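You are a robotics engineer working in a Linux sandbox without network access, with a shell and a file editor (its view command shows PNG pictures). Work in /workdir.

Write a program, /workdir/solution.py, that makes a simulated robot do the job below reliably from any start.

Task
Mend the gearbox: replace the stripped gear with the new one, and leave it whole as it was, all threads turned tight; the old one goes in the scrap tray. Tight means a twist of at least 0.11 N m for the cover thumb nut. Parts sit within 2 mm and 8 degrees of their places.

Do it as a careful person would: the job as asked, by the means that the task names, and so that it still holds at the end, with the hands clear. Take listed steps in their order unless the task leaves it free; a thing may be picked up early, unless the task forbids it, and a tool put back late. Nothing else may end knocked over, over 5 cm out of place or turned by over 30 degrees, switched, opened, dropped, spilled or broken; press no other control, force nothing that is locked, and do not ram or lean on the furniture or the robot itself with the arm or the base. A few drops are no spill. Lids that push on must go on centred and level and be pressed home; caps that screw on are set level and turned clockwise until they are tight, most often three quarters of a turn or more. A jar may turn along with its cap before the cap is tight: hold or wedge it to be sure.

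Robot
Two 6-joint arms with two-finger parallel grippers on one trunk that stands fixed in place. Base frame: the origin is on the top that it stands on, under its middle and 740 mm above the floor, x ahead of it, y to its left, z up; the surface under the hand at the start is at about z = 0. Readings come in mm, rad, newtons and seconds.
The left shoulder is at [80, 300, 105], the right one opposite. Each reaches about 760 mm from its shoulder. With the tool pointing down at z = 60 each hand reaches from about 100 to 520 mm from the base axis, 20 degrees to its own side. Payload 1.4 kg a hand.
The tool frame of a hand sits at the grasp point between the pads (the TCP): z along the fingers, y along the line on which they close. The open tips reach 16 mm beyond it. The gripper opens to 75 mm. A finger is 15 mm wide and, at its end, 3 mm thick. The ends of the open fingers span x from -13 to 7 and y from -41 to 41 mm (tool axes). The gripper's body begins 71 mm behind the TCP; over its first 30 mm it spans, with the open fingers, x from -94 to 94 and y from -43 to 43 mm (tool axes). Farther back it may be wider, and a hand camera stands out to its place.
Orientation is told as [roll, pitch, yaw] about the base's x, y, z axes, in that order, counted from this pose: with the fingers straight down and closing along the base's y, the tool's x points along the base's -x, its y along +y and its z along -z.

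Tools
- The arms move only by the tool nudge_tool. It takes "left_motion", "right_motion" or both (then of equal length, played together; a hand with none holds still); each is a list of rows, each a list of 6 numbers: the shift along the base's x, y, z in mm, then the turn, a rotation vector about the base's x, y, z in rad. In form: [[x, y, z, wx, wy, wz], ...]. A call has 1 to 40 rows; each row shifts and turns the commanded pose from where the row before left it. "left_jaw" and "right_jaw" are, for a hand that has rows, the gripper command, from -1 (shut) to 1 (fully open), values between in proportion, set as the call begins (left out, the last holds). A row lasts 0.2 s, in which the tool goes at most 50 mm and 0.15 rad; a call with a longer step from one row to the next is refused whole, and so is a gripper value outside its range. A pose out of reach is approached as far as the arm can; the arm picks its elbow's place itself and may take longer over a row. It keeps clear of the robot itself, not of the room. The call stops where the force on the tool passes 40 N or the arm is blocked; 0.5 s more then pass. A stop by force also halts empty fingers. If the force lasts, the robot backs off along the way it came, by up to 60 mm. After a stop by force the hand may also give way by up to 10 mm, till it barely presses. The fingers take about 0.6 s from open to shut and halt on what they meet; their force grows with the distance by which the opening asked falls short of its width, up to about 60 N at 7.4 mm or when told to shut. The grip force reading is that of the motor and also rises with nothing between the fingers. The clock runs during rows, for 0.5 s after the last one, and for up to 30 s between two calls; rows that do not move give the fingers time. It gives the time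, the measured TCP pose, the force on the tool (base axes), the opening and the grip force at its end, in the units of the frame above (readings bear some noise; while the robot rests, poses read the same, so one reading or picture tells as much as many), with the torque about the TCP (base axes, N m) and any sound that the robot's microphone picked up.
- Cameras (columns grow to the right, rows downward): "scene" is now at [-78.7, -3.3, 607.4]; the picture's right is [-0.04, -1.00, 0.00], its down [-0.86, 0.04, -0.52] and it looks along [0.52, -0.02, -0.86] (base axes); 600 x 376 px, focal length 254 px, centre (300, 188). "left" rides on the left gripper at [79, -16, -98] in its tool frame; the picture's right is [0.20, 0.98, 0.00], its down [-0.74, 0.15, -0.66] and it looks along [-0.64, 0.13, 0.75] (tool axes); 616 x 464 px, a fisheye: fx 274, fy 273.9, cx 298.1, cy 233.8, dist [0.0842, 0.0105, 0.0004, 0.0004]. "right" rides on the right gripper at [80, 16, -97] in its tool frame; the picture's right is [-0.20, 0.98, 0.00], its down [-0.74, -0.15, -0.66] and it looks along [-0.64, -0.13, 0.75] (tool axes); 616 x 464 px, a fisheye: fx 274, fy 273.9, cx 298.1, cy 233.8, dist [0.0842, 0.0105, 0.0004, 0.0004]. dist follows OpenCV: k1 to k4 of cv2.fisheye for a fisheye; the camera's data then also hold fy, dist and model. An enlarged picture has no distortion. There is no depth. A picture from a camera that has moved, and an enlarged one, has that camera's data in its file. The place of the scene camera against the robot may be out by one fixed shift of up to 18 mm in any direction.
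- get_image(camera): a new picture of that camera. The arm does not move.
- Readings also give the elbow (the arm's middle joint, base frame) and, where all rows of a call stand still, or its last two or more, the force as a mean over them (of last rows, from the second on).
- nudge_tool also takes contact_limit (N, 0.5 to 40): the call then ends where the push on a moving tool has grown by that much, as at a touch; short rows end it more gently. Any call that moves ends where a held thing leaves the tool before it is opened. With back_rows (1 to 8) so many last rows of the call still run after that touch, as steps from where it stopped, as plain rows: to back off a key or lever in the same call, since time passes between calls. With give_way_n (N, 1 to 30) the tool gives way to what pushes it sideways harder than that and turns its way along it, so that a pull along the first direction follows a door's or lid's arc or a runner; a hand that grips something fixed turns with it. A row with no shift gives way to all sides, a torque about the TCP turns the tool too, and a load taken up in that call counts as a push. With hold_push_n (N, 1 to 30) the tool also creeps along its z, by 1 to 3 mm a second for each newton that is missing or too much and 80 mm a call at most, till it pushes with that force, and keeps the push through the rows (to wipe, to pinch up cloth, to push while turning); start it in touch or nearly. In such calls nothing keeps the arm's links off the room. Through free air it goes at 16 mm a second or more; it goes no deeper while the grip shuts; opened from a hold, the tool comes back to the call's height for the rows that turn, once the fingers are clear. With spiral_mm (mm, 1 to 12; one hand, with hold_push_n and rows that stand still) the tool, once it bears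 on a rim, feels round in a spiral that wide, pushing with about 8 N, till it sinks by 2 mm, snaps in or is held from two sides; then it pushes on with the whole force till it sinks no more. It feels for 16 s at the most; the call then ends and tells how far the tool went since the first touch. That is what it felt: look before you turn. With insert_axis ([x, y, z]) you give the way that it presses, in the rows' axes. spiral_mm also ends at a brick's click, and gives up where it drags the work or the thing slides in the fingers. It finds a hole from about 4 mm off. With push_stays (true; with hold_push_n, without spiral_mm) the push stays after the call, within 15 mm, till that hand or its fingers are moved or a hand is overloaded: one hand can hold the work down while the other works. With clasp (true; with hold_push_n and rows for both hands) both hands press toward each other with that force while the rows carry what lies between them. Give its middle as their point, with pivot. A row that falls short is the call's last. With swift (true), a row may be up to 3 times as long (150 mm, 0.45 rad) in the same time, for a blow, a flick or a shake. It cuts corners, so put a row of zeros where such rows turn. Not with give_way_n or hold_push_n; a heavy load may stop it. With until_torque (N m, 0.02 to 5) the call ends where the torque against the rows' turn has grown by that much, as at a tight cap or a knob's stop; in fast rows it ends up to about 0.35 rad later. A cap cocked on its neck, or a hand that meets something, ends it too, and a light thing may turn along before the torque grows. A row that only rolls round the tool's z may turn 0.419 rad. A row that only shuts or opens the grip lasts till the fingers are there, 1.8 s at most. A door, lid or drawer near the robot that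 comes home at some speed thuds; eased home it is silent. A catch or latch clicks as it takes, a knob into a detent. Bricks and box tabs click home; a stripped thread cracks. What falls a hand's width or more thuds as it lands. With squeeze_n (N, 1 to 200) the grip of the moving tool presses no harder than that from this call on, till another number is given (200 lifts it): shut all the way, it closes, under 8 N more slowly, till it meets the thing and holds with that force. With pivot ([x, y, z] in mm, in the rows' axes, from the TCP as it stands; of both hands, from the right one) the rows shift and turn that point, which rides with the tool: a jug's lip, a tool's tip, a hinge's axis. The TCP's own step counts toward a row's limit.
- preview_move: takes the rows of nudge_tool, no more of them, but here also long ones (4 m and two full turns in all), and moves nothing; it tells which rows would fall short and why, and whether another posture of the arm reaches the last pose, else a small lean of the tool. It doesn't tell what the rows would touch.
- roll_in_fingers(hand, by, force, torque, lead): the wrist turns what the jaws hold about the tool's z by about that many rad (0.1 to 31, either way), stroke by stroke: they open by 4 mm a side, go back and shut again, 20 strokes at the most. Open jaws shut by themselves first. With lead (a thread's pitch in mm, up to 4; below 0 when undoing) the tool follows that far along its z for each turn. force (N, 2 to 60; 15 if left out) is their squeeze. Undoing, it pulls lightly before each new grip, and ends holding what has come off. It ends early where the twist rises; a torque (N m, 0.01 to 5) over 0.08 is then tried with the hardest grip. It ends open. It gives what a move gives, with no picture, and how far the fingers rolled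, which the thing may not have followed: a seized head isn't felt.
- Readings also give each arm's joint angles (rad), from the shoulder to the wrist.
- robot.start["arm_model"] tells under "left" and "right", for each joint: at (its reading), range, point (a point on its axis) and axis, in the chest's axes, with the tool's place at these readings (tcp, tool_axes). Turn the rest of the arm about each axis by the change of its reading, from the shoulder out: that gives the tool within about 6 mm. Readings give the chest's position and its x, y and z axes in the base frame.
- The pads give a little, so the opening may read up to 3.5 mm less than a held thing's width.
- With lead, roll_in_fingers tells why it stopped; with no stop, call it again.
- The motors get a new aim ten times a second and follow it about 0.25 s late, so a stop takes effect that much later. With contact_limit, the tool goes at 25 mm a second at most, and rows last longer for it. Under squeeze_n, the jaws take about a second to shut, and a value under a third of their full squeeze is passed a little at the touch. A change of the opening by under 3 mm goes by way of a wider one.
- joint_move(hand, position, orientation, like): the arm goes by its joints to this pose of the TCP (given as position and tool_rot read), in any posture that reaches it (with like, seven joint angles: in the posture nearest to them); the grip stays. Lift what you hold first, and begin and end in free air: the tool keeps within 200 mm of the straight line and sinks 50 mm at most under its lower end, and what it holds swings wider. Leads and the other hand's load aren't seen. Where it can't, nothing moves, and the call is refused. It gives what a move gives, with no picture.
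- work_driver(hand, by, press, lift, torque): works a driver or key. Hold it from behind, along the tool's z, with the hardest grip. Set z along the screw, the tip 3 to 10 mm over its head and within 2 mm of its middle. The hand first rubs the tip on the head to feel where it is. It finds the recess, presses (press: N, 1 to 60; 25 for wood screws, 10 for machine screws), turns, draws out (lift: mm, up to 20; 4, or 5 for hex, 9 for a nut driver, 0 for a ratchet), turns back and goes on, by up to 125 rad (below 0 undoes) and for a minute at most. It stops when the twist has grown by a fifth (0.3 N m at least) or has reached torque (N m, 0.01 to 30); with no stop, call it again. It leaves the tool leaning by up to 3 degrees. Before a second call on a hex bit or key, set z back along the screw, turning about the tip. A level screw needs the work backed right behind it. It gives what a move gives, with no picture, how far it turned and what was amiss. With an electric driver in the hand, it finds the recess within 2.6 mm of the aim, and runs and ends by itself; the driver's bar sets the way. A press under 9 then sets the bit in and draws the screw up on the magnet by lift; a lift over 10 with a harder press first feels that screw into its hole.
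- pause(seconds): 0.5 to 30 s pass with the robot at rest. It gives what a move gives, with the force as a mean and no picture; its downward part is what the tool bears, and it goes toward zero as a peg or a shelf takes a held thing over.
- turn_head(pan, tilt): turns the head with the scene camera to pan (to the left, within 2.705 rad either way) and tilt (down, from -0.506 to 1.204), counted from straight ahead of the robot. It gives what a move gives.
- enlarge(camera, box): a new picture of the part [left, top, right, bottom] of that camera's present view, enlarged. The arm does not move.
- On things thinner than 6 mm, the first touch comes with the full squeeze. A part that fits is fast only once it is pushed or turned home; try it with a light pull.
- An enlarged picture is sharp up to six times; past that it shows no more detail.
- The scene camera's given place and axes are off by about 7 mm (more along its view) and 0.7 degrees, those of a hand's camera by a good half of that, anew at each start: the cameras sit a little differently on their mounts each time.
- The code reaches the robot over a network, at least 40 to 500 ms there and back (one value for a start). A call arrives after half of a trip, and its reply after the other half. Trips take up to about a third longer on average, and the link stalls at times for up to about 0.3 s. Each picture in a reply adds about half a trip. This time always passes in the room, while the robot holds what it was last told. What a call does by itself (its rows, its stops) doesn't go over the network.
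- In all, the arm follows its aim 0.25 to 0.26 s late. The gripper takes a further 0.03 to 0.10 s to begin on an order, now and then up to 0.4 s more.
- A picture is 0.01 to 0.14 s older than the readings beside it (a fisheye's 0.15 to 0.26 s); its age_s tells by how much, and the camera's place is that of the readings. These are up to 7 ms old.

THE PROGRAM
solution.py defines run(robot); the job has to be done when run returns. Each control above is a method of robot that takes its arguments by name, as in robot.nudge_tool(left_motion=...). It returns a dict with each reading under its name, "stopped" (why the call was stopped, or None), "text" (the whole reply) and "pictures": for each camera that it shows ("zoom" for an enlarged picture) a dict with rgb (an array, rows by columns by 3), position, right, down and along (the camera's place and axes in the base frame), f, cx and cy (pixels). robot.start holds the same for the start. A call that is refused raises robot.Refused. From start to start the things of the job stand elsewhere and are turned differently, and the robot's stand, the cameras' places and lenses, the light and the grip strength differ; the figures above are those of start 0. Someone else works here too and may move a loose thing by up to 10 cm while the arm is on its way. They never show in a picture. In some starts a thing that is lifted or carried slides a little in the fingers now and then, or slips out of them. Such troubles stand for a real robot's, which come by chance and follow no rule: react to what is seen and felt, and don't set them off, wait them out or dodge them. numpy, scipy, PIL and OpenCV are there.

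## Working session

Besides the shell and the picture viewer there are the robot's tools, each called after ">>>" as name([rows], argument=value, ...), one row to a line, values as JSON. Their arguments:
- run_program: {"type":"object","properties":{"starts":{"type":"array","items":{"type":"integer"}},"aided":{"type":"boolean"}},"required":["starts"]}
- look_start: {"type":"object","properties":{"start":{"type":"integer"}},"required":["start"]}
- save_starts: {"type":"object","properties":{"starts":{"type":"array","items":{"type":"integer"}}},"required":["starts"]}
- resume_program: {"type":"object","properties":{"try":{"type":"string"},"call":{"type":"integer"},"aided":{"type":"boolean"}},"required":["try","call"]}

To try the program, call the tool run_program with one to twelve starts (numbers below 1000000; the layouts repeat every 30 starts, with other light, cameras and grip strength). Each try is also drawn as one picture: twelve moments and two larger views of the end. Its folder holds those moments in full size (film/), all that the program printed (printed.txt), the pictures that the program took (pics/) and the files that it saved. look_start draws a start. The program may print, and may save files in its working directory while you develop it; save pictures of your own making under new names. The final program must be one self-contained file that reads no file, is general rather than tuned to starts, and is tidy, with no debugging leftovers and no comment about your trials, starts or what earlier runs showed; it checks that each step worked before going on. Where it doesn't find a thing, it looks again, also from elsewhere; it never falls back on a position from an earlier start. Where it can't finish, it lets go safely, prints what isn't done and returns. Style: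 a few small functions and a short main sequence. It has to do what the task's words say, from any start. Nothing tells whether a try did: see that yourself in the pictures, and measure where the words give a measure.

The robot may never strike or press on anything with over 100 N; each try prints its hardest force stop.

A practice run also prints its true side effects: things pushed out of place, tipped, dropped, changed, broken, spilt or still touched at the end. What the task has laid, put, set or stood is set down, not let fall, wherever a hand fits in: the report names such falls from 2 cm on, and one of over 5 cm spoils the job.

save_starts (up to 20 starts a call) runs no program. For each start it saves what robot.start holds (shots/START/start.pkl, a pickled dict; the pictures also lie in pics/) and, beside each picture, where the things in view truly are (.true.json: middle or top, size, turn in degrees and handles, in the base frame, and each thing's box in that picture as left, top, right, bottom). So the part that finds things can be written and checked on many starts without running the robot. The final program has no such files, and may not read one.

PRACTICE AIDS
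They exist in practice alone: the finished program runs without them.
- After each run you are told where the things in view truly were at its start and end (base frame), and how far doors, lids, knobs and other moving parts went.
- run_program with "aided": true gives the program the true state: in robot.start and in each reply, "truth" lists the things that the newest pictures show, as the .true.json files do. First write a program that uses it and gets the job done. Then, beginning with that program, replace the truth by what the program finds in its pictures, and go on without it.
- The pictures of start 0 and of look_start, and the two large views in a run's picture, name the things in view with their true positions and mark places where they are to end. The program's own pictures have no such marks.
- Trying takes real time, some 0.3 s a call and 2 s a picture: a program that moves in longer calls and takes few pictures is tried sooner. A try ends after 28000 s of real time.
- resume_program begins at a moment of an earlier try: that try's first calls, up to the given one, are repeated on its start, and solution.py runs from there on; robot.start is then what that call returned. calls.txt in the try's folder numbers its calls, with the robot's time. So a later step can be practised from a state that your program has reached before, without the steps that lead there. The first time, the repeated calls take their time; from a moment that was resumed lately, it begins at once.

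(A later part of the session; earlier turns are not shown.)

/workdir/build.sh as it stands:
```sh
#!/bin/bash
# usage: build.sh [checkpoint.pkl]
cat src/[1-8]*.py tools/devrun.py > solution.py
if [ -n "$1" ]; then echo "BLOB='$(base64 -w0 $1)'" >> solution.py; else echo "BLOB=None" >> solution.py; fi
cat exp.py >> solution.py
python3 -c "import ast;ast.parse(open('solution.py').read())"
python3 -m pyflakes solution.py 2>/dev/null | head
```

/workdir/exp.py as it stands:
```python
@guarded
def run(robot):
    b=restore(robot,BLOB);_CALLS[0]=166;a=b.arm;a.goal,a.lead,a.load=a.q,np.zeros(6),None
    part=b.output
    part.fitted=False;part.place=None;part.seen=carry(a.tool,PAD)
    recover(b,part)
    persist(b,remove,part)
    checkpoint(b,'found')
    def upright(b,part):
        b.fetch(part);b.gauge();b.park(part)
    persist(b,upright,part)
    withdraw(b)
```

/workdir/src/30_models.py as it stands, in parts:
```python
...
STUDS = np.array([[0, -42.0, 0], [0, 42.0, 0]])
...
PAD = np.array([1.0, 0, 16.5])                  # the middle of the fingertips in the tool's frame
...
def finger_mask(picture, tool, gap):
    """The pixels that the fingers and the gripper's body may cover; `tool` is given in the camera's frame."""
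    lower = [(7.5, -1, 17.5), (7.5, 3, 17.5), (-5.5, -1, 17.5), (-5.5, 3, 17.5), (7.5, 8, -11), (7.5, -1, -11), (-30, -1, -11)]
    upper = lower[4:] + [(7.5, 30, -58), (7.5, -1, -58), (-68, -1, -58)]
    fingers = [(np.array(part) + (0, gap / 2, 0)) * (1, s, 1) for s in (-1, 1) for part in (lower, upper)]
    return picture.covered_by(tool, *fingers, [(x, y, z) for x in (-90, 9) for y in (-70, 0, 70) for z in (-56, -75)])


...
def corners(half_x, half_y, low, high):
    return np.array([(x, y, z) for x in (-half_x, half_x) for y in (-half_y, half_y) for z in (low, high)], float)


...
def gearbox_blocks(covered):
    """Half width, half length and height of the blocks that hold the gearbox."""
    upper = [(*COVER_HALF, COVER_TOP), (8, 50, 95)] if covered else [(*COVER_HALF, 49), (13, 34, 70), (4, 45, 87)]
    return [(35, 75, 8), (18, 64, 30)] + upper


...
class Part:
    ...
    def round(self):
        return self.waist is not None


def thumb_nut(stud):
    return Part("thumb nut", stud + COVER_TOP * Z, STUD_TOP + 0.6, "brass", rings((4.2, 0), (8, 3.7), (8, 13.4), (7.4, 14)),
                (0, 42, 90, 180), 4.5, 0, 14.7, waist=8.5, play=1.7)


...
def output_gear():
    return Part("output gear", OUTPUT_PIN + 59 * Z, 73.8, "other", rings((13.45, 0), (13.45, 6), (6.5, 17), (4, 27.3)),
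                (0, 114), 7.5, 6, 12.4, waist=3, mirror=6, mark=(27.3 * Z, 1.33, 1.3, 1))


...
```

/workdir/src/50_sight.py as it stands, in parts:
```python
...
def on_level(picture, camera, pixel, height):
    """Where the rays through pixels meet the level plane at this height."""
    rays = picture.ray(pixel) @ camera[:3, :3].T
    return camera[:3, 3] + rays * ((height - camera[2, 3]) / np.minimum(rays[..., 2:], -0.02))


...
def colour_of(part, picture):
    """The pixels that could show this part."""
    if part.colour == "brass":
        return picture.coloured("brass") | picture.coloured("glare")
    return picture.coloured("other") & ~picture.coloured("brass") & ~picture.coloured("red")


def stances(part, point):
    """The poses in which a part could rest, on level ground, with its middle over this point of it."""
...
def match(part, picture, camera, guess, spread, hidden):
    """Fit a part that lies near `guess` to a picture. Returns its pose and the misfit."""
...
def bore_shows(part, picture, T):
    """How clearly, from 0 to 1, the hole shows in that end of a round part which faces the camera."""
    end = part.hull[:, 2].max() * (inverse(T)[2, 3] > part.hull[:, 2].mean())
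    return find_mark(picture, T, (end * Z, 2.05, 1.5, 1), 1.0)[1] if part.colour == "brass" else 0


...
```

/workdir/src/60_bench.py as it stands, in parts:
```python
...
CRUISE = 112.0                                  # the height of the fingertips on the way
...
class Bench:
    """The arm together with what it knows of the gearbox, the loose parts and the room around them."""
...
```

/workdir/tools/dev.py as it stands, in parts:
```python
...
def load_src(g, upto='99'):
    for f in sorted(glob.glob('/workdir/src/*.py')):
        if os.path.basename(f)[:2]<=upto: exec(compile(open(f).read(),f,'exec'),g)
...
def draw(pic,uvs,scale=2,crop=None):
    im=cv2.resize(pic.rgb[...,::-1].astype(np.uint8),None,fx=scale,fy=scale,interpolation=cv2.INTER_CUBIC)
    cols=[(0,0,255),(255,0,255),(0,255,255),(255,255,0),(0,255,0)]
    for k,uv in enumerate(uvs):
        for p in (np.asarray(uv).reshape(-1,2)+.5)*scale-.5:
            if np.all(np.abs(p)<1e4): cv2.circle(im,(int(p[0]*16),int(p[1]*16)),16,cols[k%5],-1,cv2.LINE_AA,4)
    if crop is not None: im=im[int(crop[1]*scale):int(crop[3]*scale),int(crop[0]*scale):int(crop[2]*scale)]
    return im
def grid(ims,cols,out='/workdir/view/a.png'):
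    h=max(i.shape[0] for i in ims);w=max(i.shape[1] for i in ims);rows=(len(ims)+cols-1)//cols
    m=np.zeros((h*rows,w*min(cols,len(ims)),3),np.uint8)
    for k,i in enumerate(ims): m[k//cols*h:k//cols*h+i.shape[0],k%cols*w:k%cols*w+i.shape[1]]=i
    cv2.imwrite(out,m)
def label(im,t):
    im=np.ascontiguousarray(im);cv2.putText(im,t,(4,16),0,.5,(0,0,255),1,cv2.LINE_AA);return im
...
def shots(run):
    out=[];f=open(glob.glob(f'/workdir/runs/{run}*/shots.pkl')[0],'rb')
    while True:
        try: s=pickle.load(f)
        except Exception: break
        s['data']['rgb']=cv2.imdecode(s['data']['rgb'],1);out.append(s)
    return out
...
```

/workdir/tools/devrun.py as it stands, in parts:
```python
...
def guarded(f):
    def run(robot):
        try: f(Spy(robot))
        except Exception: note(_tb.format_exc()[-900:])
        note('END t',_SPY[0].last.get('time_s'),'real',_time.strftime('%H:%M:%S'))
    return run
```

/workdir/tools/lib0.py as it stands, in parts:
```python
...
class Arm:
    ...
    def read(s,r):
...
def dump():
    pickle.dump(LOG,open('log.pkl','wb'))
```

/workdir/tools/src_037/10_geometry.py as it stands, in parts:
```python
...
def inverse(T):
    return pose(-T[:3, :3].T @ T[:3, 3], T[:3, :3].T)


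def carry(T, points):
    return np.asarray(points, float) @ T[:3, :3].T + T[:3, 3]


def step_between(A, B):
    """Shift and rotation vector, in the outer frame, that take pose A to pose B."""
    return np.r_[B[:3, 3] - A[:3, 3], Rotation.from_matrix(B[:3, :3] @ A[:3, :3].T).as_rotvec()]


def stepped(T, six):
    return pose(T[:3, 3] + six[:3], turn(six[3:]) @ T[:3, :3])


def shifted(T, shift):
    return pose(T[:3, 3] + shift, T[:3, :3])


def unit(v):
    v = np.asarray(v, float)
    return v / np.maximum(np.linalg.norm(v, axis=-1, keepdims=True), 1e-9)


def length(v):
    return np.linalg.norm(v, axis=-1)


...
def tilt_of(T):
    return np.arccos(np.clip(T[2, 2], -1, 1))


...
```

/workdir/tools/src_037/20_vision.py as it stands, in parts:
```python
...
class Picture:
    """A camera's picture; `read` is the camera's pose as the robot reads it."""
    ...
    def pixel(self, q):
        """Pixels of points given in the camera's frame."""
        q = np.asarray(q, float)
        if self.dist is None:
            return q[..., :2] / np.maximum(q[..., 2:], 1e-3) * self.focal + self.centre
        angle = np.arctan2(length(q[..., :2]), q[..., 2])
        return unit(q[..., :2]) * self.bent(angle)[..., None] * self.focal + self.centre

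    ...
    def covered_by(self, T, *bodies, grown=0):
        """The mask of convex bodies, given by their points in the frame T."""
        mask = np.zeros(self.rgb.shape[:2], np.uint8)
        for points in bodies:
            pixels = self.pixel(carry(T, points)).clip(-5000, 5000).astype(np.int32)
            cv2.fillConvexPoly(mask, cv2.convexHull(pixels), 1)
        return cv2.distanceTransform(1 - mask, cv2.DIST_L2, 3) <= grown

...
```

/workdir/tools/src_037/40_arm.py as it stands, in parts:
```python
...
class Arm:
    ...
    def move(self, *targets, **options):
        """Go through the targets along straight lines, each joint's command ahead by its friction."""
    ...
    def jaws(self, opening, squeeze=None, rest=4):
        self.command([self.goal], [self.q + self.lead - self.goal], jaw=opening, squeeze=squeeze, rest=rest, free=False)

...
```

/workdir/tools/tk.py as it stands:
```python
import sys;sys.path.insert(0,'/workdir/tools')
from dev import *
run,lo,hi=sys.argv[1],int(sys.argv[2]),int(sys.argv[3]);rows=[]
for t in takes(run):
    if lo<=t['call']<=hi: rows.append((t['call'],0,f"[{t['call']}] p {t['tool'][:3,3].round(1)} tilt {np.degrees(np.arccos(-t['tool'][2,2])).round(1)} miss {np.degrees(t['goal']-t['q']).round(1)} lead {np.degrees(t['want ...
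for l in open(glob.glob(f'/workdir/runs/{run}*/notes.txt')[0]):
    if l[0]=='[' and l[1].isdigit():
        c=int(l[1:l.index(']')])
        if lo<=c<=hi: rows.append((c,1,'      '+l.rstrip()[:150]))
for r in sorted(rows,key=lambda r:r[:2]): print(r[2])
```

```bash
cd /workdir; ls runs | wc -l; for d in runs/0[12]*_start* runs/03[0-7]_start*; do grep -H "TROUBLE" $d/notes.txt 2>/dev/null | head -2; done | cut -c1-170 | tail -50; python3 tools/tk.py 038_start45 403 420 | cut -c1-170
```

```text
104
runs/017_start6/notes.txt:[20] TROUBLE the arm did not get where it was sent TRUE [ 96 220   7]t0
runs/017_start6/notes.txt:[34] TROUBLE the fingertips did not find the bench beside the new gear TRUE [ 96 220   7]t0
runs/030_start0/notes.txt:[181] TROUBLE remove the fingers missed the thumb nut TRUE [-1 15 88]t90 [-74 -19   7]t0
runs/030_start0/notes.txt:[258] TROUBLE remove the thumb nut was not found TRUE [-1 15 88]t90 [-74 -19   7]t0
runs/030_start10/notes.txt:[134] TROUBLE remove the fingers missed the thumb nut TRUE [ 7 15 88]t90 [-74 -17   7]t0
runs/030_start10/notes.txt:[213] TROUBLE remove the thumb nut was not found TRUE [ 7 15 88]t90 [-74 -17   7]t0
runs/030_start12/notes.txt:[504] TROUBLE fasten the fingers missed the thumb nut TRUE [-31 140   7]t90 [  0 -42  87]t0
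runs/030_start12/notes.txt:[527] TROUBLE fasten the thumb nut slipped out of the fingers TRUE [-33 138   7]t0 [  0 -42  87]t0
runs/030_start3/notes.txt:[227] TROUBLE fit the fingers missed the output gear TRUE [ -20 -120   14]t0
runs/030_start3/notes.txt:[239] TROUBLE fit the fingers missed the output gear TRUE [ -24 -121   14]t0
runs/030_start5/notes.txt:[84] TROUBLE remove the fingers missed the thumb nut TRUE [ 0 42 87]t0 [  22 -235    7]t90
runs/030_start5/notes.txt:[173] TROUBLE remove the thumb nut was not found TRUE [ 0 42 87]t0 [  22 -235    7]t90
runs/030_start6/notes.txt:[68] TROUBLE remove the fingers missed the thumb nut TRUE [ 0 42 87]t0 [-251  141    7]t90
runs/030_start6/notes.txt:[162] TROUBLE remove the fingers missed the thumb nut TRUE [ 16 234   7]t90 [-251  141    7]t90
runs/030_start8/notes.txt:[79] TROUBLE remove the fingers missed the thumb nut TRUE [ 0 42 87]t0 [  54 -199    7]t90
runs/030_start8/notes.txt:[161] TROUBLE remove the fingers missed the thumb nut TRUE [ 3 15 88]t90 [  54 -199    7]t90
runs/033_start0/notes.txt:[402] TROUBLE fasten the fingers missed the thumb nut TRUE [-78  29   7]t0 [  0 -42  87]t0
runs/033_start0/notes.txt:[416] TROUBLE fasten the fingers missed the thumb nut TRUE [-78  29   7]t0 [  0 -42  87]t0
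runs/033_start1/notes.txt:[363] TROUBLE fasten the fingers missed the thumb nut TRUE [-25 111   7]t0 [  0 -42  87]t0
runs/033_start1/notes.txt:[466] TROUBLE fasten the fingers missed the thumb nut TRUE [ 0 42 87]t0 [  0 -42  87]t0
runs/033_start10/notes.txt:[195] TROUBLE fit the fingertips did not find the bench beside the new gear TRUE [  4 162   7]t0
runs/033_start10/notes.txt:[483] TROUBLE fasten the fingers missed the thumb nut TRUE [ 0 42 87]t0 [  0 -42  87]t0
runs/033_start17/notes.txt:[223] TROUBLE fit the new gear was not where it had been seen TRUE [-121  -10    9]t124
runs/033_start17/notes.txt:[237] TROUBLE fit the new gear was not where it had been seen TRUE [-121  -10    9]t124
runs/033_start26/notes.txt:[491] TROUBLE fasten the fingers missed the thumb nut TRUE [ 0 42 87]t0 [  0 -42  87]t0
runs/033_start26/notes.txt:[504] TROUBLE fasten the fingers missed the thumb nut TRUE [ 0 42 87]t0 [  0 -42  87]t0
runs/033_start27/notes.txt:[407] TROUBLE fasten the fingers missed the thumb nut TRUE [-79  30   7]t0 [  0 -42  87]t0
runs/033_start27/notes.txt:[420] TROUBLE fasten the fingers missed the thumb nut TRUE [-79  30   7]t0 [  0 -42  87]t0
runs/033_start28/notes.txt:[379] TROUBLE fasten the fingers missed the thumb nut TRUE [-79  31   7]t0 [  0 -42  87]t0
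runs/033_start28/notes.txt:[394] TROUBLE fasten the fingers missed the thumb nut TRUE [-79  31   7]t0 [  0 -42  87]t0
runs/033_start5/notes.txt:[498] TROUBLE fasten the fingers missed the thumb nut TRUE [ 0 42 87]t0 [  0 -42  87]t0
runs/033_start5/notes.txt:[503] TROUBLE fasten the arm did not get where it was sent TRUE [ 0 42 87]t0 [  0 -42  87]t0
runs/033_start7/notes.txt:[381] TROUBLE fasten the fingers missed the thumb nut TRUE [-81  32   7]t0 [  0 -42  87]t0
runs/033_start7/notes.txt:[396] TROUBLE fasten the fingers missed the thumb nut TRUE [-81  32   7]t0 [  0 -42  87]t0
runs/033_start8/notes.txt:[170] TROUBLE discard the scrap tray was not found within reach TRUE [ -13 -239   61]t0
runs/033_start8/notes.txt:[191] TROUBLE discard the scrap tray was not found within reach TRUE [  -7 -120   30]t0
runs/034_start15/notes.txt:[275] TROUBLE fit the new gear does not go down TRUE [ 0 -1 62]t2
runs/034_start18/notes.txt:[594] TROUBLE fasten the fingers missed the thumb nut TRUE [ 0 42 87]t0 [  0 -42  87]t0
runs/034_start5/notes.txt:[179] TROUBLE discard the stripped gear does not come off TRUE [ 2  0 90]t0
runs/035_start37/notes.txt:[304] TROUBLE fit the cover is out of reach TRUE [-172  -30   17]t0
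runs/035_start37/notes.txt:[306] TROUBLE fit the cover is out of reach TRUE [-172  -30   17]t0
runs/035_start57/notes.txt:[209] TROUBLE fit the arm did not get where it was sent TRUE [ 90 229   7]t0
runs/035_start57/notes.txt:[225] TROUBLE fit the fingers missed the new gear TRUE [ 90 229   7]t0
runs/037_start47/notes.txt:[420] TROUBLE fasten the fingers missed the thumb nut TRUE [-81  30   7]t0 [  0 -42  87]t0
runs/037_start57/notes.txt:[470] TROUBLE fasten the fingers missed the thumb nut TRUE [-77  31   7]t0 [  0 -42  87]t0
[403] p [  0.6 -18.5 126.2] tilt 0.2 miss [ 0.  -0.4 -0.1  0.3 -0.   0. ] lead [-0.1 -0.4 -0.4  0.3  0.3 -0. ] F [-0.  0. -2.]
      [403] CHECKPOINT fit output gear t 746.8 real 01:25:39
      [403] grip 1.1 [91.41  0.  ] [ 0.22 16.63]
[404] p [ -11.2 -146.5   75.5] tilt 0.3 miss [ 0.1  0.4  0.1 -0.2 -0.  -0.1] lead [ 0.1  0.6  0.4 -0.3 -0.2  0.1] F [-0.  1.  2.]
      [405] hover cover [ -13.87 -145.53   -1.57] by [-2.44  1.32 -0.7   0.76  0.34 -1.38] 0.07 TRUE [ -14 -146   17]t0
[406] p [ -14.4 -143.6   56.3] tilt 0.2 miss [-0.3 -0.1  0.1 -0.2  0.   0.1] lead [ 0.1  0.6  0.4 -0.3 -0.2  0.2] F [ 0. -0.  2.]
[407] p [ -14.1 -144.2   52.1] tilt 0.1 miss [-0.1  0.  -0.3  0.4 -0.  -0. ] lead [-0.1  0.6  0.4 -0.4 -0.2  0.2] F [2. 0. 4.]
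[408] p [ -12.5 -143.2   18.6] tilt 0.0 miss [-0.1 -0.3  0.5 -0.2  0.  -0.2] lead [ 0.1  0.6  0.4 -0.3 -0.1  0.2] F [ 0. -0.  2.]
[409] p [ -12.9 -143.7   18.1] tilt 0.1 miss [-0.1 -0.2  0.6 -0.5  0.1 -0.2] lead [ 0.1  0.6  0.4 -0.3 -0.1  0.2] F [2. 1. 4.]
[410] p [ -13.  -143.6   18.2] tilt 0.5 miss [-0.1  0.6  0.4 -0.5  0.  -0.2] lead [ 0.1  0.6  0.4 -0.3 -0.1  0.2] F [4. 0. 6.]
      [410] touch True 3.31 [3.7 0.5 5.5]
[411] p [ -15.7 -147.4   35.4] tilt 0.0 miss [ 0.2  0.4 -0.4 -0.   0.  -0.2] lead [-0.1 -0.6 -0.4  0.3 -0.1 -0.2] F [-1. -0. -3.]
[412] p [ -15.1 -147.1   37. ] tilt 0.2 miss [ 0.2  0.6 -0.1 -0.2  0.  -0.2] lead [-0.2 -0.8 -0.2  0.3 -0.1 -0.1] F [ 0.  1. -1.]
      [412] closed 37.6 37.6
[413] p [ -15.3 -146.9   61.7] tilt 0.2 miss [-0.1 -0.  -0.   0.1 -0.  -0.3] lead [-0.1 -0.5 -0.5  0.3 -0.3  0.2] F [-0.  0. -4.]
[414] p [ -4.5 -64.9 133.1] tilt 0.8 miss [  8.5  10.3 -12.6   3.   -0.1   7.9] lead [ 0.1 -0.1  0.5 -0.3 -0.3  0.2] F [7. 6. 4.]
      [414]    !! stopped in row 9 (right hand): the held thing left the tool; the commanded pose is now the {}
      [414] TROUBLE fit the cover slipped out of the fingers TRUE [-112 -125   17]t180
[415] p [ -4.9 -65.1 133. ] tilt 0.7 miss [ 0.   0.  -0.  -0.1  0.1  0. ] lead [-0.  0. -0. -0.  0.  0.] F [3. 2. 1.]
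[416] p [ -7.5 -66.7 140.4] tilt 0.3 miss [ 0.1  0.1 -0.7 -0.   0.2  0.2] lead [-0.1  0.5 -0.5  0.3 -0.3 -0.1] F [-3. -2. -4.]
[417] p [ -0.5  -0.1 132.6] tilt 0.5 miss [ 0.1  0.7  0.1 -0.3 -0.   0.1] lead [ 0.1  0.1  0.5 -0.3  0.3  0.2] F [6. 3. 3.]
      [418] look 0.63 [ 0.87 -0.72  0.56  0.06  0.2  -0.27]
      [419] SITS? cover TRUE [-112 -125   17]t180
      [419] sits [-3.25 -2.25  0.  ] 0.294024237258291
[420] p [  -3.6 -188.4  131.7] tilt 0.5 miss [-0.2  0.2  0.5 -0.3 -0.3 -0.6] lead [-0.1 -0.5  0.5 -0.4  0.3 -0.2] F [4. 1. 2.]
```

```bash
cd /workdir; cat > /tmp/h5.py <<'E'
import sys;sys.path.insert(0,'/workdir/tools')
from dev import *
def note(*a):pass
load_src(globals())
if not os.path.exists('/tmp/lying.pkl'):
  out=[]
  for d in ['038_start43','038_start48','038_start32','038_start30']:
    L=open(f'runs/{d}/notes.txt').read().split('\n');num=lambda l:int(l.split()[0][1:-1])
    S={s['call']:s for s in shots(d)};n=0
    for l in L:
        if ' hover ' in l or ' identify ' in l:
            name='steel output gear' if 'output' in l else 'cover thumb nut' if 'thumb' in l else None
            s=S[num(l)];p=Picture(s['data']);eye=s['tool']@s['camera']
            for t in s['truth']:
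                if t['name']==name and t['tilt']>20:
                    pt=np.array(t['centre'])-s['G']
                    if length(on_level(p,eye,p.size/2,pt[2])[:2]-pt[:2])<20 and n<9 and not any(length(o[1]['tool'][:3,3]-s['tool'][:3,3])<15 and o[0]==d for o in out): out.append((d,s,t,pt));n+=1
  pickle.dump(out,open('/tmp/lying.pkl','wb'))
ims=[]
for name,s,t,pt in pickle.load(open('/tmp/lying.pkl','rb')):
    p=Picture(s['data']);Picture.cast=s['cast'];eye=s['tool']@s['camera'];hidden=finger_mask(p,inverse(s['camera']),s['gap'])
    part=output_gear() if 'gear' in t['name'] else thumb_nut(STUDS[0])
    if pt[2]<40: hidden|=p.covered_by(inverse(eye),*[corners(x,y,0,z) for x,y,z in gearbox_blocks('nut' in t['name'])],grown=p.focal[0]/130)
    point=pt*[1,1,0]+(80.5*Z if pt[2]>60 else 0)
    fits=[match(part,p,eye,g,(6,6,4,.05,.05,.3),hidden) for g in stances(part,point)]
    T,m=min(fits,key=lambda f:f[1]-0.15*bore_shows(part,p,inverse(eye)@f[0]))
    print(name,s['call'],t['tilt'],pt,'fit',np.degrees(tilt_of(T)).round(),round(m,2),carry(T,part.hull[:,2].max()/2*Z)-pt,np.degrees(np.arctan2(T[1,2],T[0,2])).round(),flush=True)
    mk=binary_opening(colour_of(part,p)&~hidden,np.ones((3,3)));cont=np.vstack(cv2.findContours(mk.astype(np.uint8),cv2.RETR_LIST,cv2.CHAIN_APPROX_NONE)[0] or [np.zeros((1,1,2))])[:,0]
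    im=draw(p,[cont[::3],p.pixel(carry(inverse(eye)@T,part.hull))],1);ims.append(label(cv2.resize(im,(300,300),interpolation=cv2.INTER_AREA),f"{name[4:]} {s['call']} {m:.2f}"))
grid(ims[:25],5)
E
time python3 /tmp/h5.py
```

```text
038_start43 179 113 [-76. -38.   8.] fit 113.0 1.06 [-6.07 -1.37  5.45] 166.0
038_start43 185 113 [-76. -38.   8.] fit 3.0 2.5 [-16.59  -6.38   9.61] -154.0
038_start43 277 113 [-76. -38.   8.] fit 111.0 1.19 [-1.21  2.38  8.62] -169.0
038_start43 324 113 [-76. -38.   8.] fit 111.0 1.05 [-4.06 -2.44 15.96] 167.0
038_start43 342 113 [-76. -38.   8.] fit 112.0 1.03 [ -6.68 -13.5   18.97] 27.0
038_start48 186 114 [-47.  62.   9.] fit 114.0 0.2 [ 0.6   4.47 -4.05] -35.0
038_start48 199 114 [-47.  62.   9.] fit 113.0 0.22 [-0.98  5.25 -3.33] -35.0
038_start48 275 114 [-47.  62.   9.] fit 113.0 0.2 [ 0.66  6.55 -5.64] -36.0
038_start48 283 114 [-47.  62.   9.] fit 113.0 0.07 [-2.16  2.65  1.72] -35.0
038_start48 381 114 [-47.  62.   9.] fit 112.0 0.06 [0.24 0.87 0.19] -36.0
038_start48 384 114 [-47.  62.   9.] fit 114.0 0.19 [-0.04  2.48 -2.55] -34.0
038_start48 387 114 [-47.  62.   9.] fit 108.0 0.63 [ 1.29 -0.    0.05] -35.0
038_start48 471 114 [-47.  62.   9.] fit 117.0 0.17 [ 0.76  3.54 -3.75] -32.0
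038_start48 654 114 [-47.  62.   9.] fit 114.0 0.18 [ 1.62  6.68 -4.84] -34.0
038_start32 127 90 [54. 26.  7.] fit 93.0 0.2 [-2.03  1.72 -1.99] 24.0
038_start32 134 90 [54. 26.  7.] fit 90.0 0.19 [ 0.17  3.92 -4.11] 18.0
038_start32 492 90 [54. 26.  7.] fit 0.0 inf [0. 0. 0.] 0.0
038_start30 137 43 [-15.  43.  88.] fit 90.0 0.56 [-0.54 -7.72 10.25] 99.0
038_start30 523 43 [-16.  43.  88.] fit 93.0 0.15 [-0.43 -0.28  0.11] -119.0
038_start30 532 43 [-16.  43.  88.] fit 42.0 0.09 [ 2.77 -2.06 -0.34] -150.0
real	1m30.396s
user	1m20.813s
sys	0m3.358s
```

View /workdir/view/a.png

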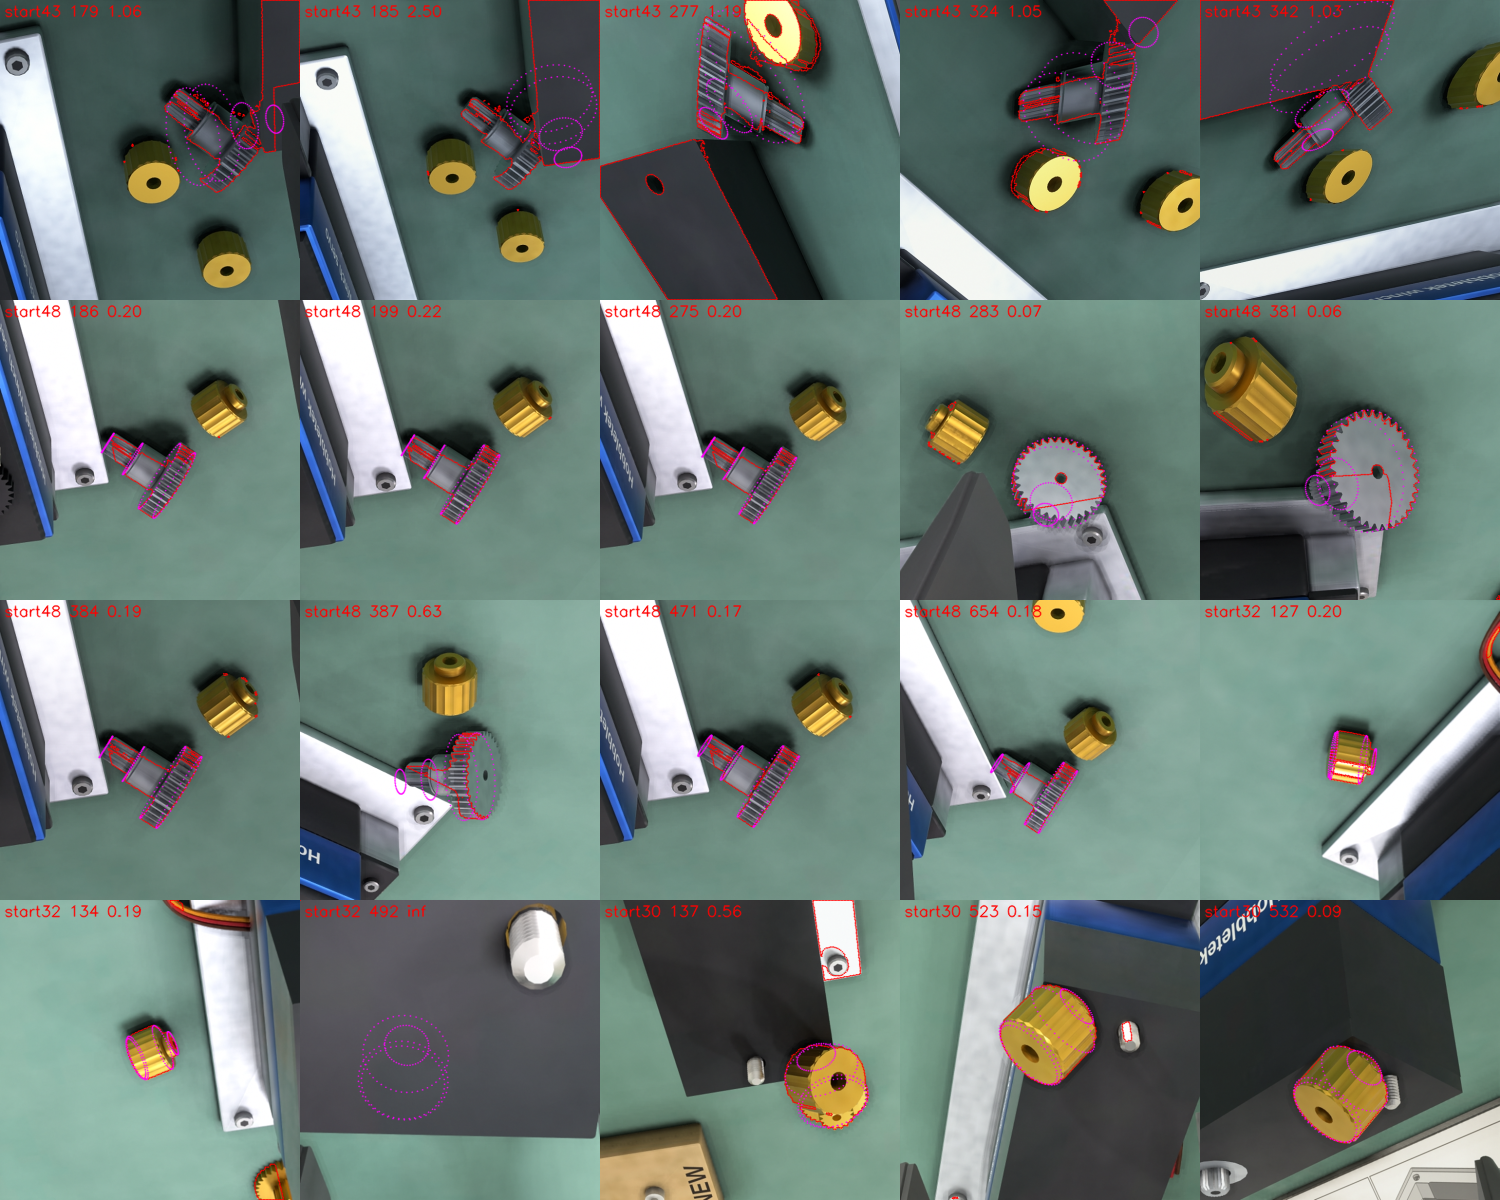

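```bash
cd /workdir; cat > tools/exp_drop.py <<'E'
# practice only: the wrapper itself opens the fingers mid-carry, to exercise the recovery
_travel=Bench.travel
_RNG=[None];_DROPS=[]
def _dropping(b,target,**kw):
    a=b.arm
    if _RNG[0] is None: _RNG[0]=np.random.default_rng(int(abs(a.camera[:3,3].sum()*1e4)+a.reply['time_s']*10))
    r=_RNG[0]
    if a.load and a.load.round and len(_DROPS)<4 and a.load not in _DROPS and length((a.tool-target)[:2,3])>40 and r.random()<0.6:
        ups=[shifted(T,max(CRUISE-carry(T,PAD)[2],0)*Z) for T in(a.tool,target)]
        for f in r.uniform(0,1,6):
            T=stepped(ups[0],f*step_between(*ups))
            if abs(T[0,3])>62 or abs(T[1,3])>100:
                _DROPS.append(a.load)
                a.move(ups[0],T)
                note('DROP',a.load.name,round(f,2),a.carried)
                v=.5*step_between(T,ups[1]);v[:3]=unit(v[:3])*25;v[3:]=r.normal(0,.1,3)
                a.move(stepped(T,v),jaw=a.gap+10,pace=8);a.jaws(0)
                break
    return _travel(b,target,**kw)
Bench.travel=_dropping
run=guarded(run)
E
cp tools/exp_drop.py exp.py; ./build.sh; rm -f runs/038_start4[38]/shots.pkl runs/039_start43/shots.pkl; df -h /workdir | tail -1
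```

```text
/dev/vda        252G  4.4G   77G   6% /
```

>>> run_program(starts=[49,50,52,46,47,33], aided=true)

```text
start 49: the program ran to its end; ended at 1042 s after 492 calls; force stops 0; side effects: none; picture: runs/040_start49/film.png
truly, at the start (base frame, mm): new gear middle [418.0, -195.0, 7.0], turned -131.0 degrees; steel output gear middle [337.0, -178.0, 73.0], turned -90.0 degrees; gear cover middle [337.0, -158.0, 64.0], turned -90.0 degrees; cover thumb nut middle [337.0, -116.0, 87.0], turned -90.0 degrees; cover thumb nut middle [337.0, -200.0, 87.0], turned -90.0 degrees; scrap tray top [295.0, -328.0, 4.0], turned 44.0 degrees; white signal plug middle [415.0, 285.0, 5.0], turned -90.0 degrees; white signal plug middle [415.0, 329.0, 5.0], turned -90.0 degrees; yellow signal plug middle [415.0, 239.0, 5.0], turned -90.0 degrees; red signal plug middle [415.0, 375.0, 5.0], turned -90.0 degrees; white signal lead middle [314.0, 307.0, 2.0]; yellow signal plug middle [415.0, 195.0, 5.0], turned -90.0 degrees; scrap tray middle [295.0, -328.0, 11.0], turned 44.0 degrees; yellow signal lead middle [314.0, 217.0, 2.0]; wiring chart middle [646.0, 442.0, 133.0], turned -90.0 degrees; servo leaflet middle [596.0, -80.0, 133.0], turned -95.0 degrees
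truly, at the end (base frame, mm): steel output gear middle [337.0, -178.0, 73.0], turned -86.0 degrees; gear cover middle [337.0, -158.0, 64.0], turned -90.0 degrees; cover thumb nut middle [337.0, -116.0, 87.0], turned -113.0 degrees; cover thumb nut middle [337.0, -200.0, 87.0], turned -116.0 degrees; stripped gear middle [296.0, -325.0, 11.0], turned -90.0 degrees; scrap tray top [295.0, -328.0, 4.0], turned 44.0 degrees; white signal lead middle [314.0, 307.0, 2.0]; scrap tray middle [295.0, -328.0, 11.0], turned 44.0 degrees; red signal plug middle [415.0, 375.0, 5.0], turned -90.0 degrees; white signal plug middle [415.0, 329.0, 5.0], turned -90.0 degrees; yellow signal lead middle [314.0, 217.0, 2.0]; white signal plug middle [415.0, 285.0, 5.0], turned -90.0 degrees; yellow signal plug middle [415.0, 239.0, 5.0], turned -90.0 degrees; yellow signal plug middle [415.0, 195.0, 5.0], turned -90.0 degrees; servo leaflet middle [596.0, -80.0, 133.0], turned -95.0 degrees; spare gear block middle [397.0, 2.0, 12.0], turned -90.0 degrees
The gearbox is mended.

start 50: the program ran to its end; ended at 1325 s after 623 calls; force stops 0; side effects: none; picture: runs/040_start50/film.png
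truly, at the start (base frame, mm): new gear middle [371.0, -202.0, 7.0], turned 117.0 degrees; steel output gear middle [337.0, -128.0, 73.0], turned -90.0 degrees; gear cover middle [337.0, -108.0, 64.0], turned -90.0 degrees; cover thumb nut middle [337.0, -66.0, 87.0], turned -90.0 degrees; cover thumb nut middle [337.0, -150.0, 87.0], turned -90.0 degrees; scrap tray top [228.0, -107.0, 4.0], turned 67.0 degrees; yellow signal plug middle [415.0, 289.0, 5.0], turned -90.0 degrees; white signal plug middle [415.0, 335.0, 5.0], turned -90.0 degrees; yellow signal plug middle [415.0, 245.0, 5.0], turned -90.0 degrees; white signal plug middle [415.0, 379.0, 5.0], turned -90.0 degrees; yellow signal lead middle [314.0, 267.0, 2.0]; white signal lead middle [314.0, 357.0, 2.0]; red signal plug middle [415.0, 425.0, 5.0], turned -90.0 degrees; spare gear block middle [397.0, 52.0, 12.0], turned -90.0 degrees; scrap tray middle [228.0, -107.0, 11.0], turned 67.0 degrees; wiring chart middle [646.0, 492.0, 133.0], turned -90.0 degrees
truly, at the end (base frame, mm): steel output gear middle [337.0, -128.0, 73.0], turned -89.0 degrees; gear cover middle [337.0, -108.0, 64.0], turned -90.0 degrees; cover thumb nut middle [337.0, -66.0, 87.0], turned -89.0 degrees; cover thumb nut middle [337.0, -150.0, 87.0], turned 40.0 degrees; stripped gear middle [233.0, -104.0, 11.0], turned -165.0 degrees; scrap tray top [233.0, -107.0, 4.0], turned 67.0 degrees; white signal lead middle [314.0, 357.0, 2.0]; yellow signal lead middle [314.0, 267.0, 2.0]; white signal plug middle [415.0, 335.0, 5.0], turned -90.0 degrees; white signal plug middle [415.0, 379.0, 5.0], turned -90.0 degrees; yellow signal plug middle [415.0, 289.0, 5.0], turned -90.0 degrees; red signal plug middle [415.0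, 425.0, 5.0], turned -90.0 degrees; yellow signal plug middle [415.0, 245.0, 5.0], turned -90.0 degrees; scrap tray middle [233.0, -107.0, 11.0], turned 67.0 degrees; spare gear block middle [397.0, 52.0, 12.0], turned -90.0 degrees; servo leaflet middle [630.0, -9.0, 133.0], turned -88.0 degrees
The gearbox is mended.

start 52: the program ran to its end; ended at 1443 s after 606 calls; force stops 0; side effects: none; picture: runs/040_start52/film.png
truly, at the start (base frame, mm): new gear middle [332.0, 66.0, 7.0], turned -117.0 degrees; steel output gear middle [287.0, -178.0, 73.0], turned -90.0 degrees; gear cover middle [287.0, -158.0, 64.0], turned -90.0 degrees; cover thumb nut middle [287.0, -116.0, 87.0], turned -90.0 degrees; cover thumb nut middle [287.0, -200.0, 87.0], turned -90.0 degrees; scrap tray top [324.0, -303.0, 4.0], turned -75.0 degrees; white signal plug middle [365.0, 285.0, 5.0], turned -90.0 degrees; white signal plug middle [365.0, 329.0, 5.0], turned -90.0 degrees; yellow signal plug middle [365.0, 239.0, 5.0], turned -90.0 degrees; scrap tray middle [324.0, -303.0, 11.0], turned -75.0 degrees; red signal plug middle [365.0, 375.0, 5.0], turned -90.0 degrees; yellow signal plug middle [365.0, 195.0, 5.0], turned -90.0 degrees; servo leaflet middle [555.0, -229.0, 133.0], turned -98.0 degrees; white signal lead middle [264.0, 307.0, 2.0]; yellow signal lead middle [264.0, 217.0, 2.0]; wiring chart middle [596.0, 442.0, 133.0], turned -90.0 degrees
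truly, at the end (base frame, mm): black first gear middle [287.0, -141.0, 57.0], turned -90.0 degrees; new gear middle [316.0, 37.0, 13.0], turned -125.0 degrees; steel output gear middle [225.0, -92.0, 14.0], turned -90.0 degrees; gear cover middle [397.0, -158.0, 17.0], turned -90.0 degrees; cover thumb nut middle [215.0, -160.0, 7.0], turned -99.0 degrees; cover thumb nut middle [205.0, -120.0, 7.0], turned -92.0 degrees; stripped gear middle [325.0, -301.0, 11.0], turned -90.0 degrees; scrap tray top [324.0, -303.0, 4.0], turned -75.0 degrees; scrap tray middle [324.0, -303.0, 11.0], turned -75.0 degrees; white signal lead middle [264.0, 307.0, 2.0]; servo leaflet middle [555.0, -229.0, 133.0], turned -98.0 degrees; red signal plug middle [365.0, 375.0, 5.0], turned -90.0 degrees; white signal plug middle [365.0, 329.0, 5.0], turned -90.0 degrees; white signal plug middle [365.0, 285.0, 5.0], turned -90.0 degrees; yellow signal lead middle [264.0, 217.0, 2.0]; yellow signal plug middle [365.0, 239.0, 5.0], turned -90.0 degrees
Stopped: the new gear was not found. Not done: fit the new gear, fit the output gear, fit the cover, fasten the thumb nut, fasten the thumb nut

start 46: the program ran to its end; ended at 1381 s after 660 calls; force stops 0; side effects: none; picture: runs/040_start46/film.png
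truly, at the start (base frame, mm): new gear middle [262.0, -71.0, 10.0], turned -34.0 degrees; gear cover middle [237.0, -158.0, 64.0], turned -90.0 degrees; cover thumb nut middle [237.0, -116.0, 87.0], turned -90.0 degrees; cover thumb nut middle [237.0, -200.0, 87.0], turned -90.0 degrees; scrap tray top [361.0, -123.0, 4.0], turned 50.0 degrees; white signal plug middle [315.0, 285.0, 5.0], turned -90.0 degrees; white signal plug middle [315.0, 329.0, 5.0], turned -90.0 degrees; yellow signal plug middle [315.0, 239.0, 5.0], turned -90.0 degrees; red signal plug middle [315.0, 375.0, 5.0], turned -90.0 degrees; yellow signal plug middle [315.0, 195.0, 5.0], turned -90.0 degrees; servo leaflet middle [536.0, -164.0, 133.0], turned -90.0 degrees; wiring chart middle [546.0, 442.0, 133.0], turned -90.0 degrees; scrap tray middle [361.0, -123.0, 11.0], turned 50.0 degrees; white signal lead middle [214.0, 307.0, 2.0]; yellow signal lead middle [214.0, 217.0, 2.0]; spare gear block middle [297.0, 2.0, 12.0], turned -90.0 degrees
truly, at the end (base frame, mm): steel output gear middle [237.0, -178.0, 73.0], turned -88.0 degrees; gear cover middle [237.0, -158.0, 64.0], turned -90.0 degrees; cover thumb nut middle [237.0, -116.0, 87.0], turned -125.0 degrees; cover thumb nut middle [237.0, -200.0, 87.0], turned -105.0 degrees; stripped gear middle [365.0, -123.0, 11.0], turned -45.0 degrees; scrap tray top [364.0, -128.0, 4.0], turned 48.0 degrees; red signal plug middle [315.0, 375.0, 5.0], turned -90.0 degrees; white signal plug middle [315.0, 329.0, 5.0], turned -90.0 degrees; white signal plug middle [315.0, 285.0, 5.0], turned -90.0 degrees; white signal lead middle [214.0, 307.0, 2.0]; servo leaflet middle [536.0, -164.0, 133.0], turned -90.0 degrees; yellow signal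 plug middle [315.0, 239.0, 5.0], turned -90.0 degrees; yellow signal lead middle [214.0, 217.0, 2.0]; scrap tray middle [364.0, -128.0, 11.0], turned 48.0 degrees; yellow signal plug middle [315.0, 195.0, 5.0], turned -90.0 degrees; wiring chart middle [546.0, 442.0, 133.0], turned -90.0 degrees
The gearbox is mended.

start 47: the program ran to its end; ended at 2001 s after 1092 calls; force stops 0; side effects: none; picture: runs/040_start47/film.png
truly, at the start (base frame, mm): new gear middle [339.0, -215.0, 7.0], turned 174.0 degrees; steel output gear middle [337.0, -128.0, 73.0], turned -90.0 degrees; gear cover middle [337.0, -108.0, 64.0], turned -90.0 degrees; cover thumb nut middle [337.0, -66.0, 87.0], turned -90.0 degrees; cover thumb nut middle [337.0, -150.0, 87.0], turned -90.0 degrees; scrap tray top [447.0, -146.0, 4.0], turned -25.0 degrees; yellow signal plug middle [415.0, 289.0, 5.0], turned -90.0 degrees; white signal plug middle [415.0, 335.0, 5.0], turned -90.0 degrees; yellow signal plug middle [415.0, 245.0, 5.0], turned -90.0 degrees; white signal plug middle [415.0, 379.0, 5.0], turned -90.0 degrees; yellow signal lead middle [314.0, 267.0, 2.0]; white signal lead middle [314.0, 357.0, 2.0]; red signal plug middle [415.0, 425.0, 5.0], turned -90.0 degrees; scrap tray middle [447.0, -146.0, 11.0], turned -25.0 degrees; spare gear block middle [397.0, 52.0, 12.0], turned -90.0 degrees; wiring chart middle [646.0, 492.0, 133.0], turned -90.0 degrees
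truly, at the end (base frame, mm): steel output gear middle [337.0, -128.0, 73.0], turned -90.0 degrees; gear cover middle [337.0, -108.0, 64.0], turned -90.0 degrees; cover thumb nut middle [337.0, -66.0, 87.0], turned 53.0 degrees; cover thumb nut middle [337.0, -150.0, 87.0], turned -120.0 degrees; stripped gear middle [449.0, -142.0, 11.0], turned -105.0 degrees; scrap tray top [447.0, -146.0, 4.0], turned -25.0 degrees; white signal lead middle [314.0, 357.0, 2.0]; yellow signal lead middle [314.0, 267.0, 2.0]; white signal plug middle [415.0, 335.0, 5.0], turned -90.0 degrees; white signal plug middle [415.0, 379.0, 5.0], turned -90.0 degrees; scrap tray middle [447.0, -146.0, 11.0], turned -25.0 degrees; yellow signal plug middle [415.0, 289.0, 5.0], turned -90.0 degrees; red signal plug middle [415.0, 425.0, 5.0], turned -90.0 degrees; yellow signal plug middle [415.0, 245.0, 5.0], turned -90.0 degrees; spare gear block middle [397.0, 52.0, 12.0], turned -90.0 degrees; servo leaflet middle [630.0, -28.0, 133.0], turned -92.0 degrees
The gearbox is mended.

start 33: the program ran to its end; ended at 1174 s after 645 calls; force stops 0; side effects: none; picture: runs/040_start33/film.png
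truly, at the start (base frame, mm): new gear middle [289.0, -66.0, 7.0], turned 175.0 degrees; steel output gear middle [337.0, -178.0, 73.0], turned -90.0 degrees; gear cover middle [337.0, -158.0, 64.0], turned -90.0 degrees; cover thumb nut middle [337.0, -116.0, 87.0], turned -90.0 degrees; cover thumb nut middle [337.0, -200.0, 87.0], turned -90.0 degrees; scrap tray top [457.0, -172.0, 4.0], turned -163.0 degrees; white signal plug middle [415.0, 285.0, 5.0], turned -90.0 degrees; white signal plug middle [415.0, 329.0, 5.0], turned -90.0 degrees; yellow signal plug middle [415.0, 239.0, 5.0], turned -90.0 degrees; red signal plug middle [415.0, 375.0, 5.0], turned -90.0 degrees; white signal lead middle [314.0, 307.0, 2.0]; yellow signal plug middle [415.0, 195.0, 5.0], turned -90.0 degrees; yellow signal lead middle [314.0, 217.0, 2.0]; scrap tray middle [457.0, -172.0, 11.0], turned -163.0 degrees; servo leaflet middle [636.0, -209.0, 133.0], turned -90.0 degrees; wiring chart middle [646.0, 442.0, 133.0], turned -90.0 degrees
truly, at the end (base frame, mm): steel output gear middle [337.0, -178.0, 73.0], turned -109.0 degrees; gear cover middle [337.0, -158.0, 64.0], turned -90.0 degrees; cover thumb nut middle [337.0, -116.0, 87.0], turned -115.0 degrees; cover thumb nut middle [337.0, -200.0, 87.0], turned -118.0 degrees; stripped gear middle [454.0, -169.0, 11.0], turned 41.0 degrees; scrap tray top [457.0, -172.0, 4.0], turned -163.0 degrees; white signal lead middle [314.0, 307.0, 2.0]; scrap tray middle [457.0, -172.0, 11.0], turned -163.0 degrees; white signal plug middle [415.0, 329.0, 5.0], turned -90.0 degrees; red signal plug middle [415.0, 375.0, 5.0], turned -90.0 degrees; yellow signal lead middle [314.0, 217.0, 2.0]; white signal plug middle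 [415.0, 285.0, 5.0], turned -90.0 degrees; yellow signal plug middle [415.0, 239.0, 5.0], turned -90.0 degrees; servo leaflet middle [636.0, -209.0, 133.0], turned -90.0 degrees; yellow signal plug middle [415.0, 195.0, 5.0], turned -90.0 degrees; spare gear block middle [397.0, 2.0, 12.0], turned -90.0 degrees
The gearbox is mended.
```

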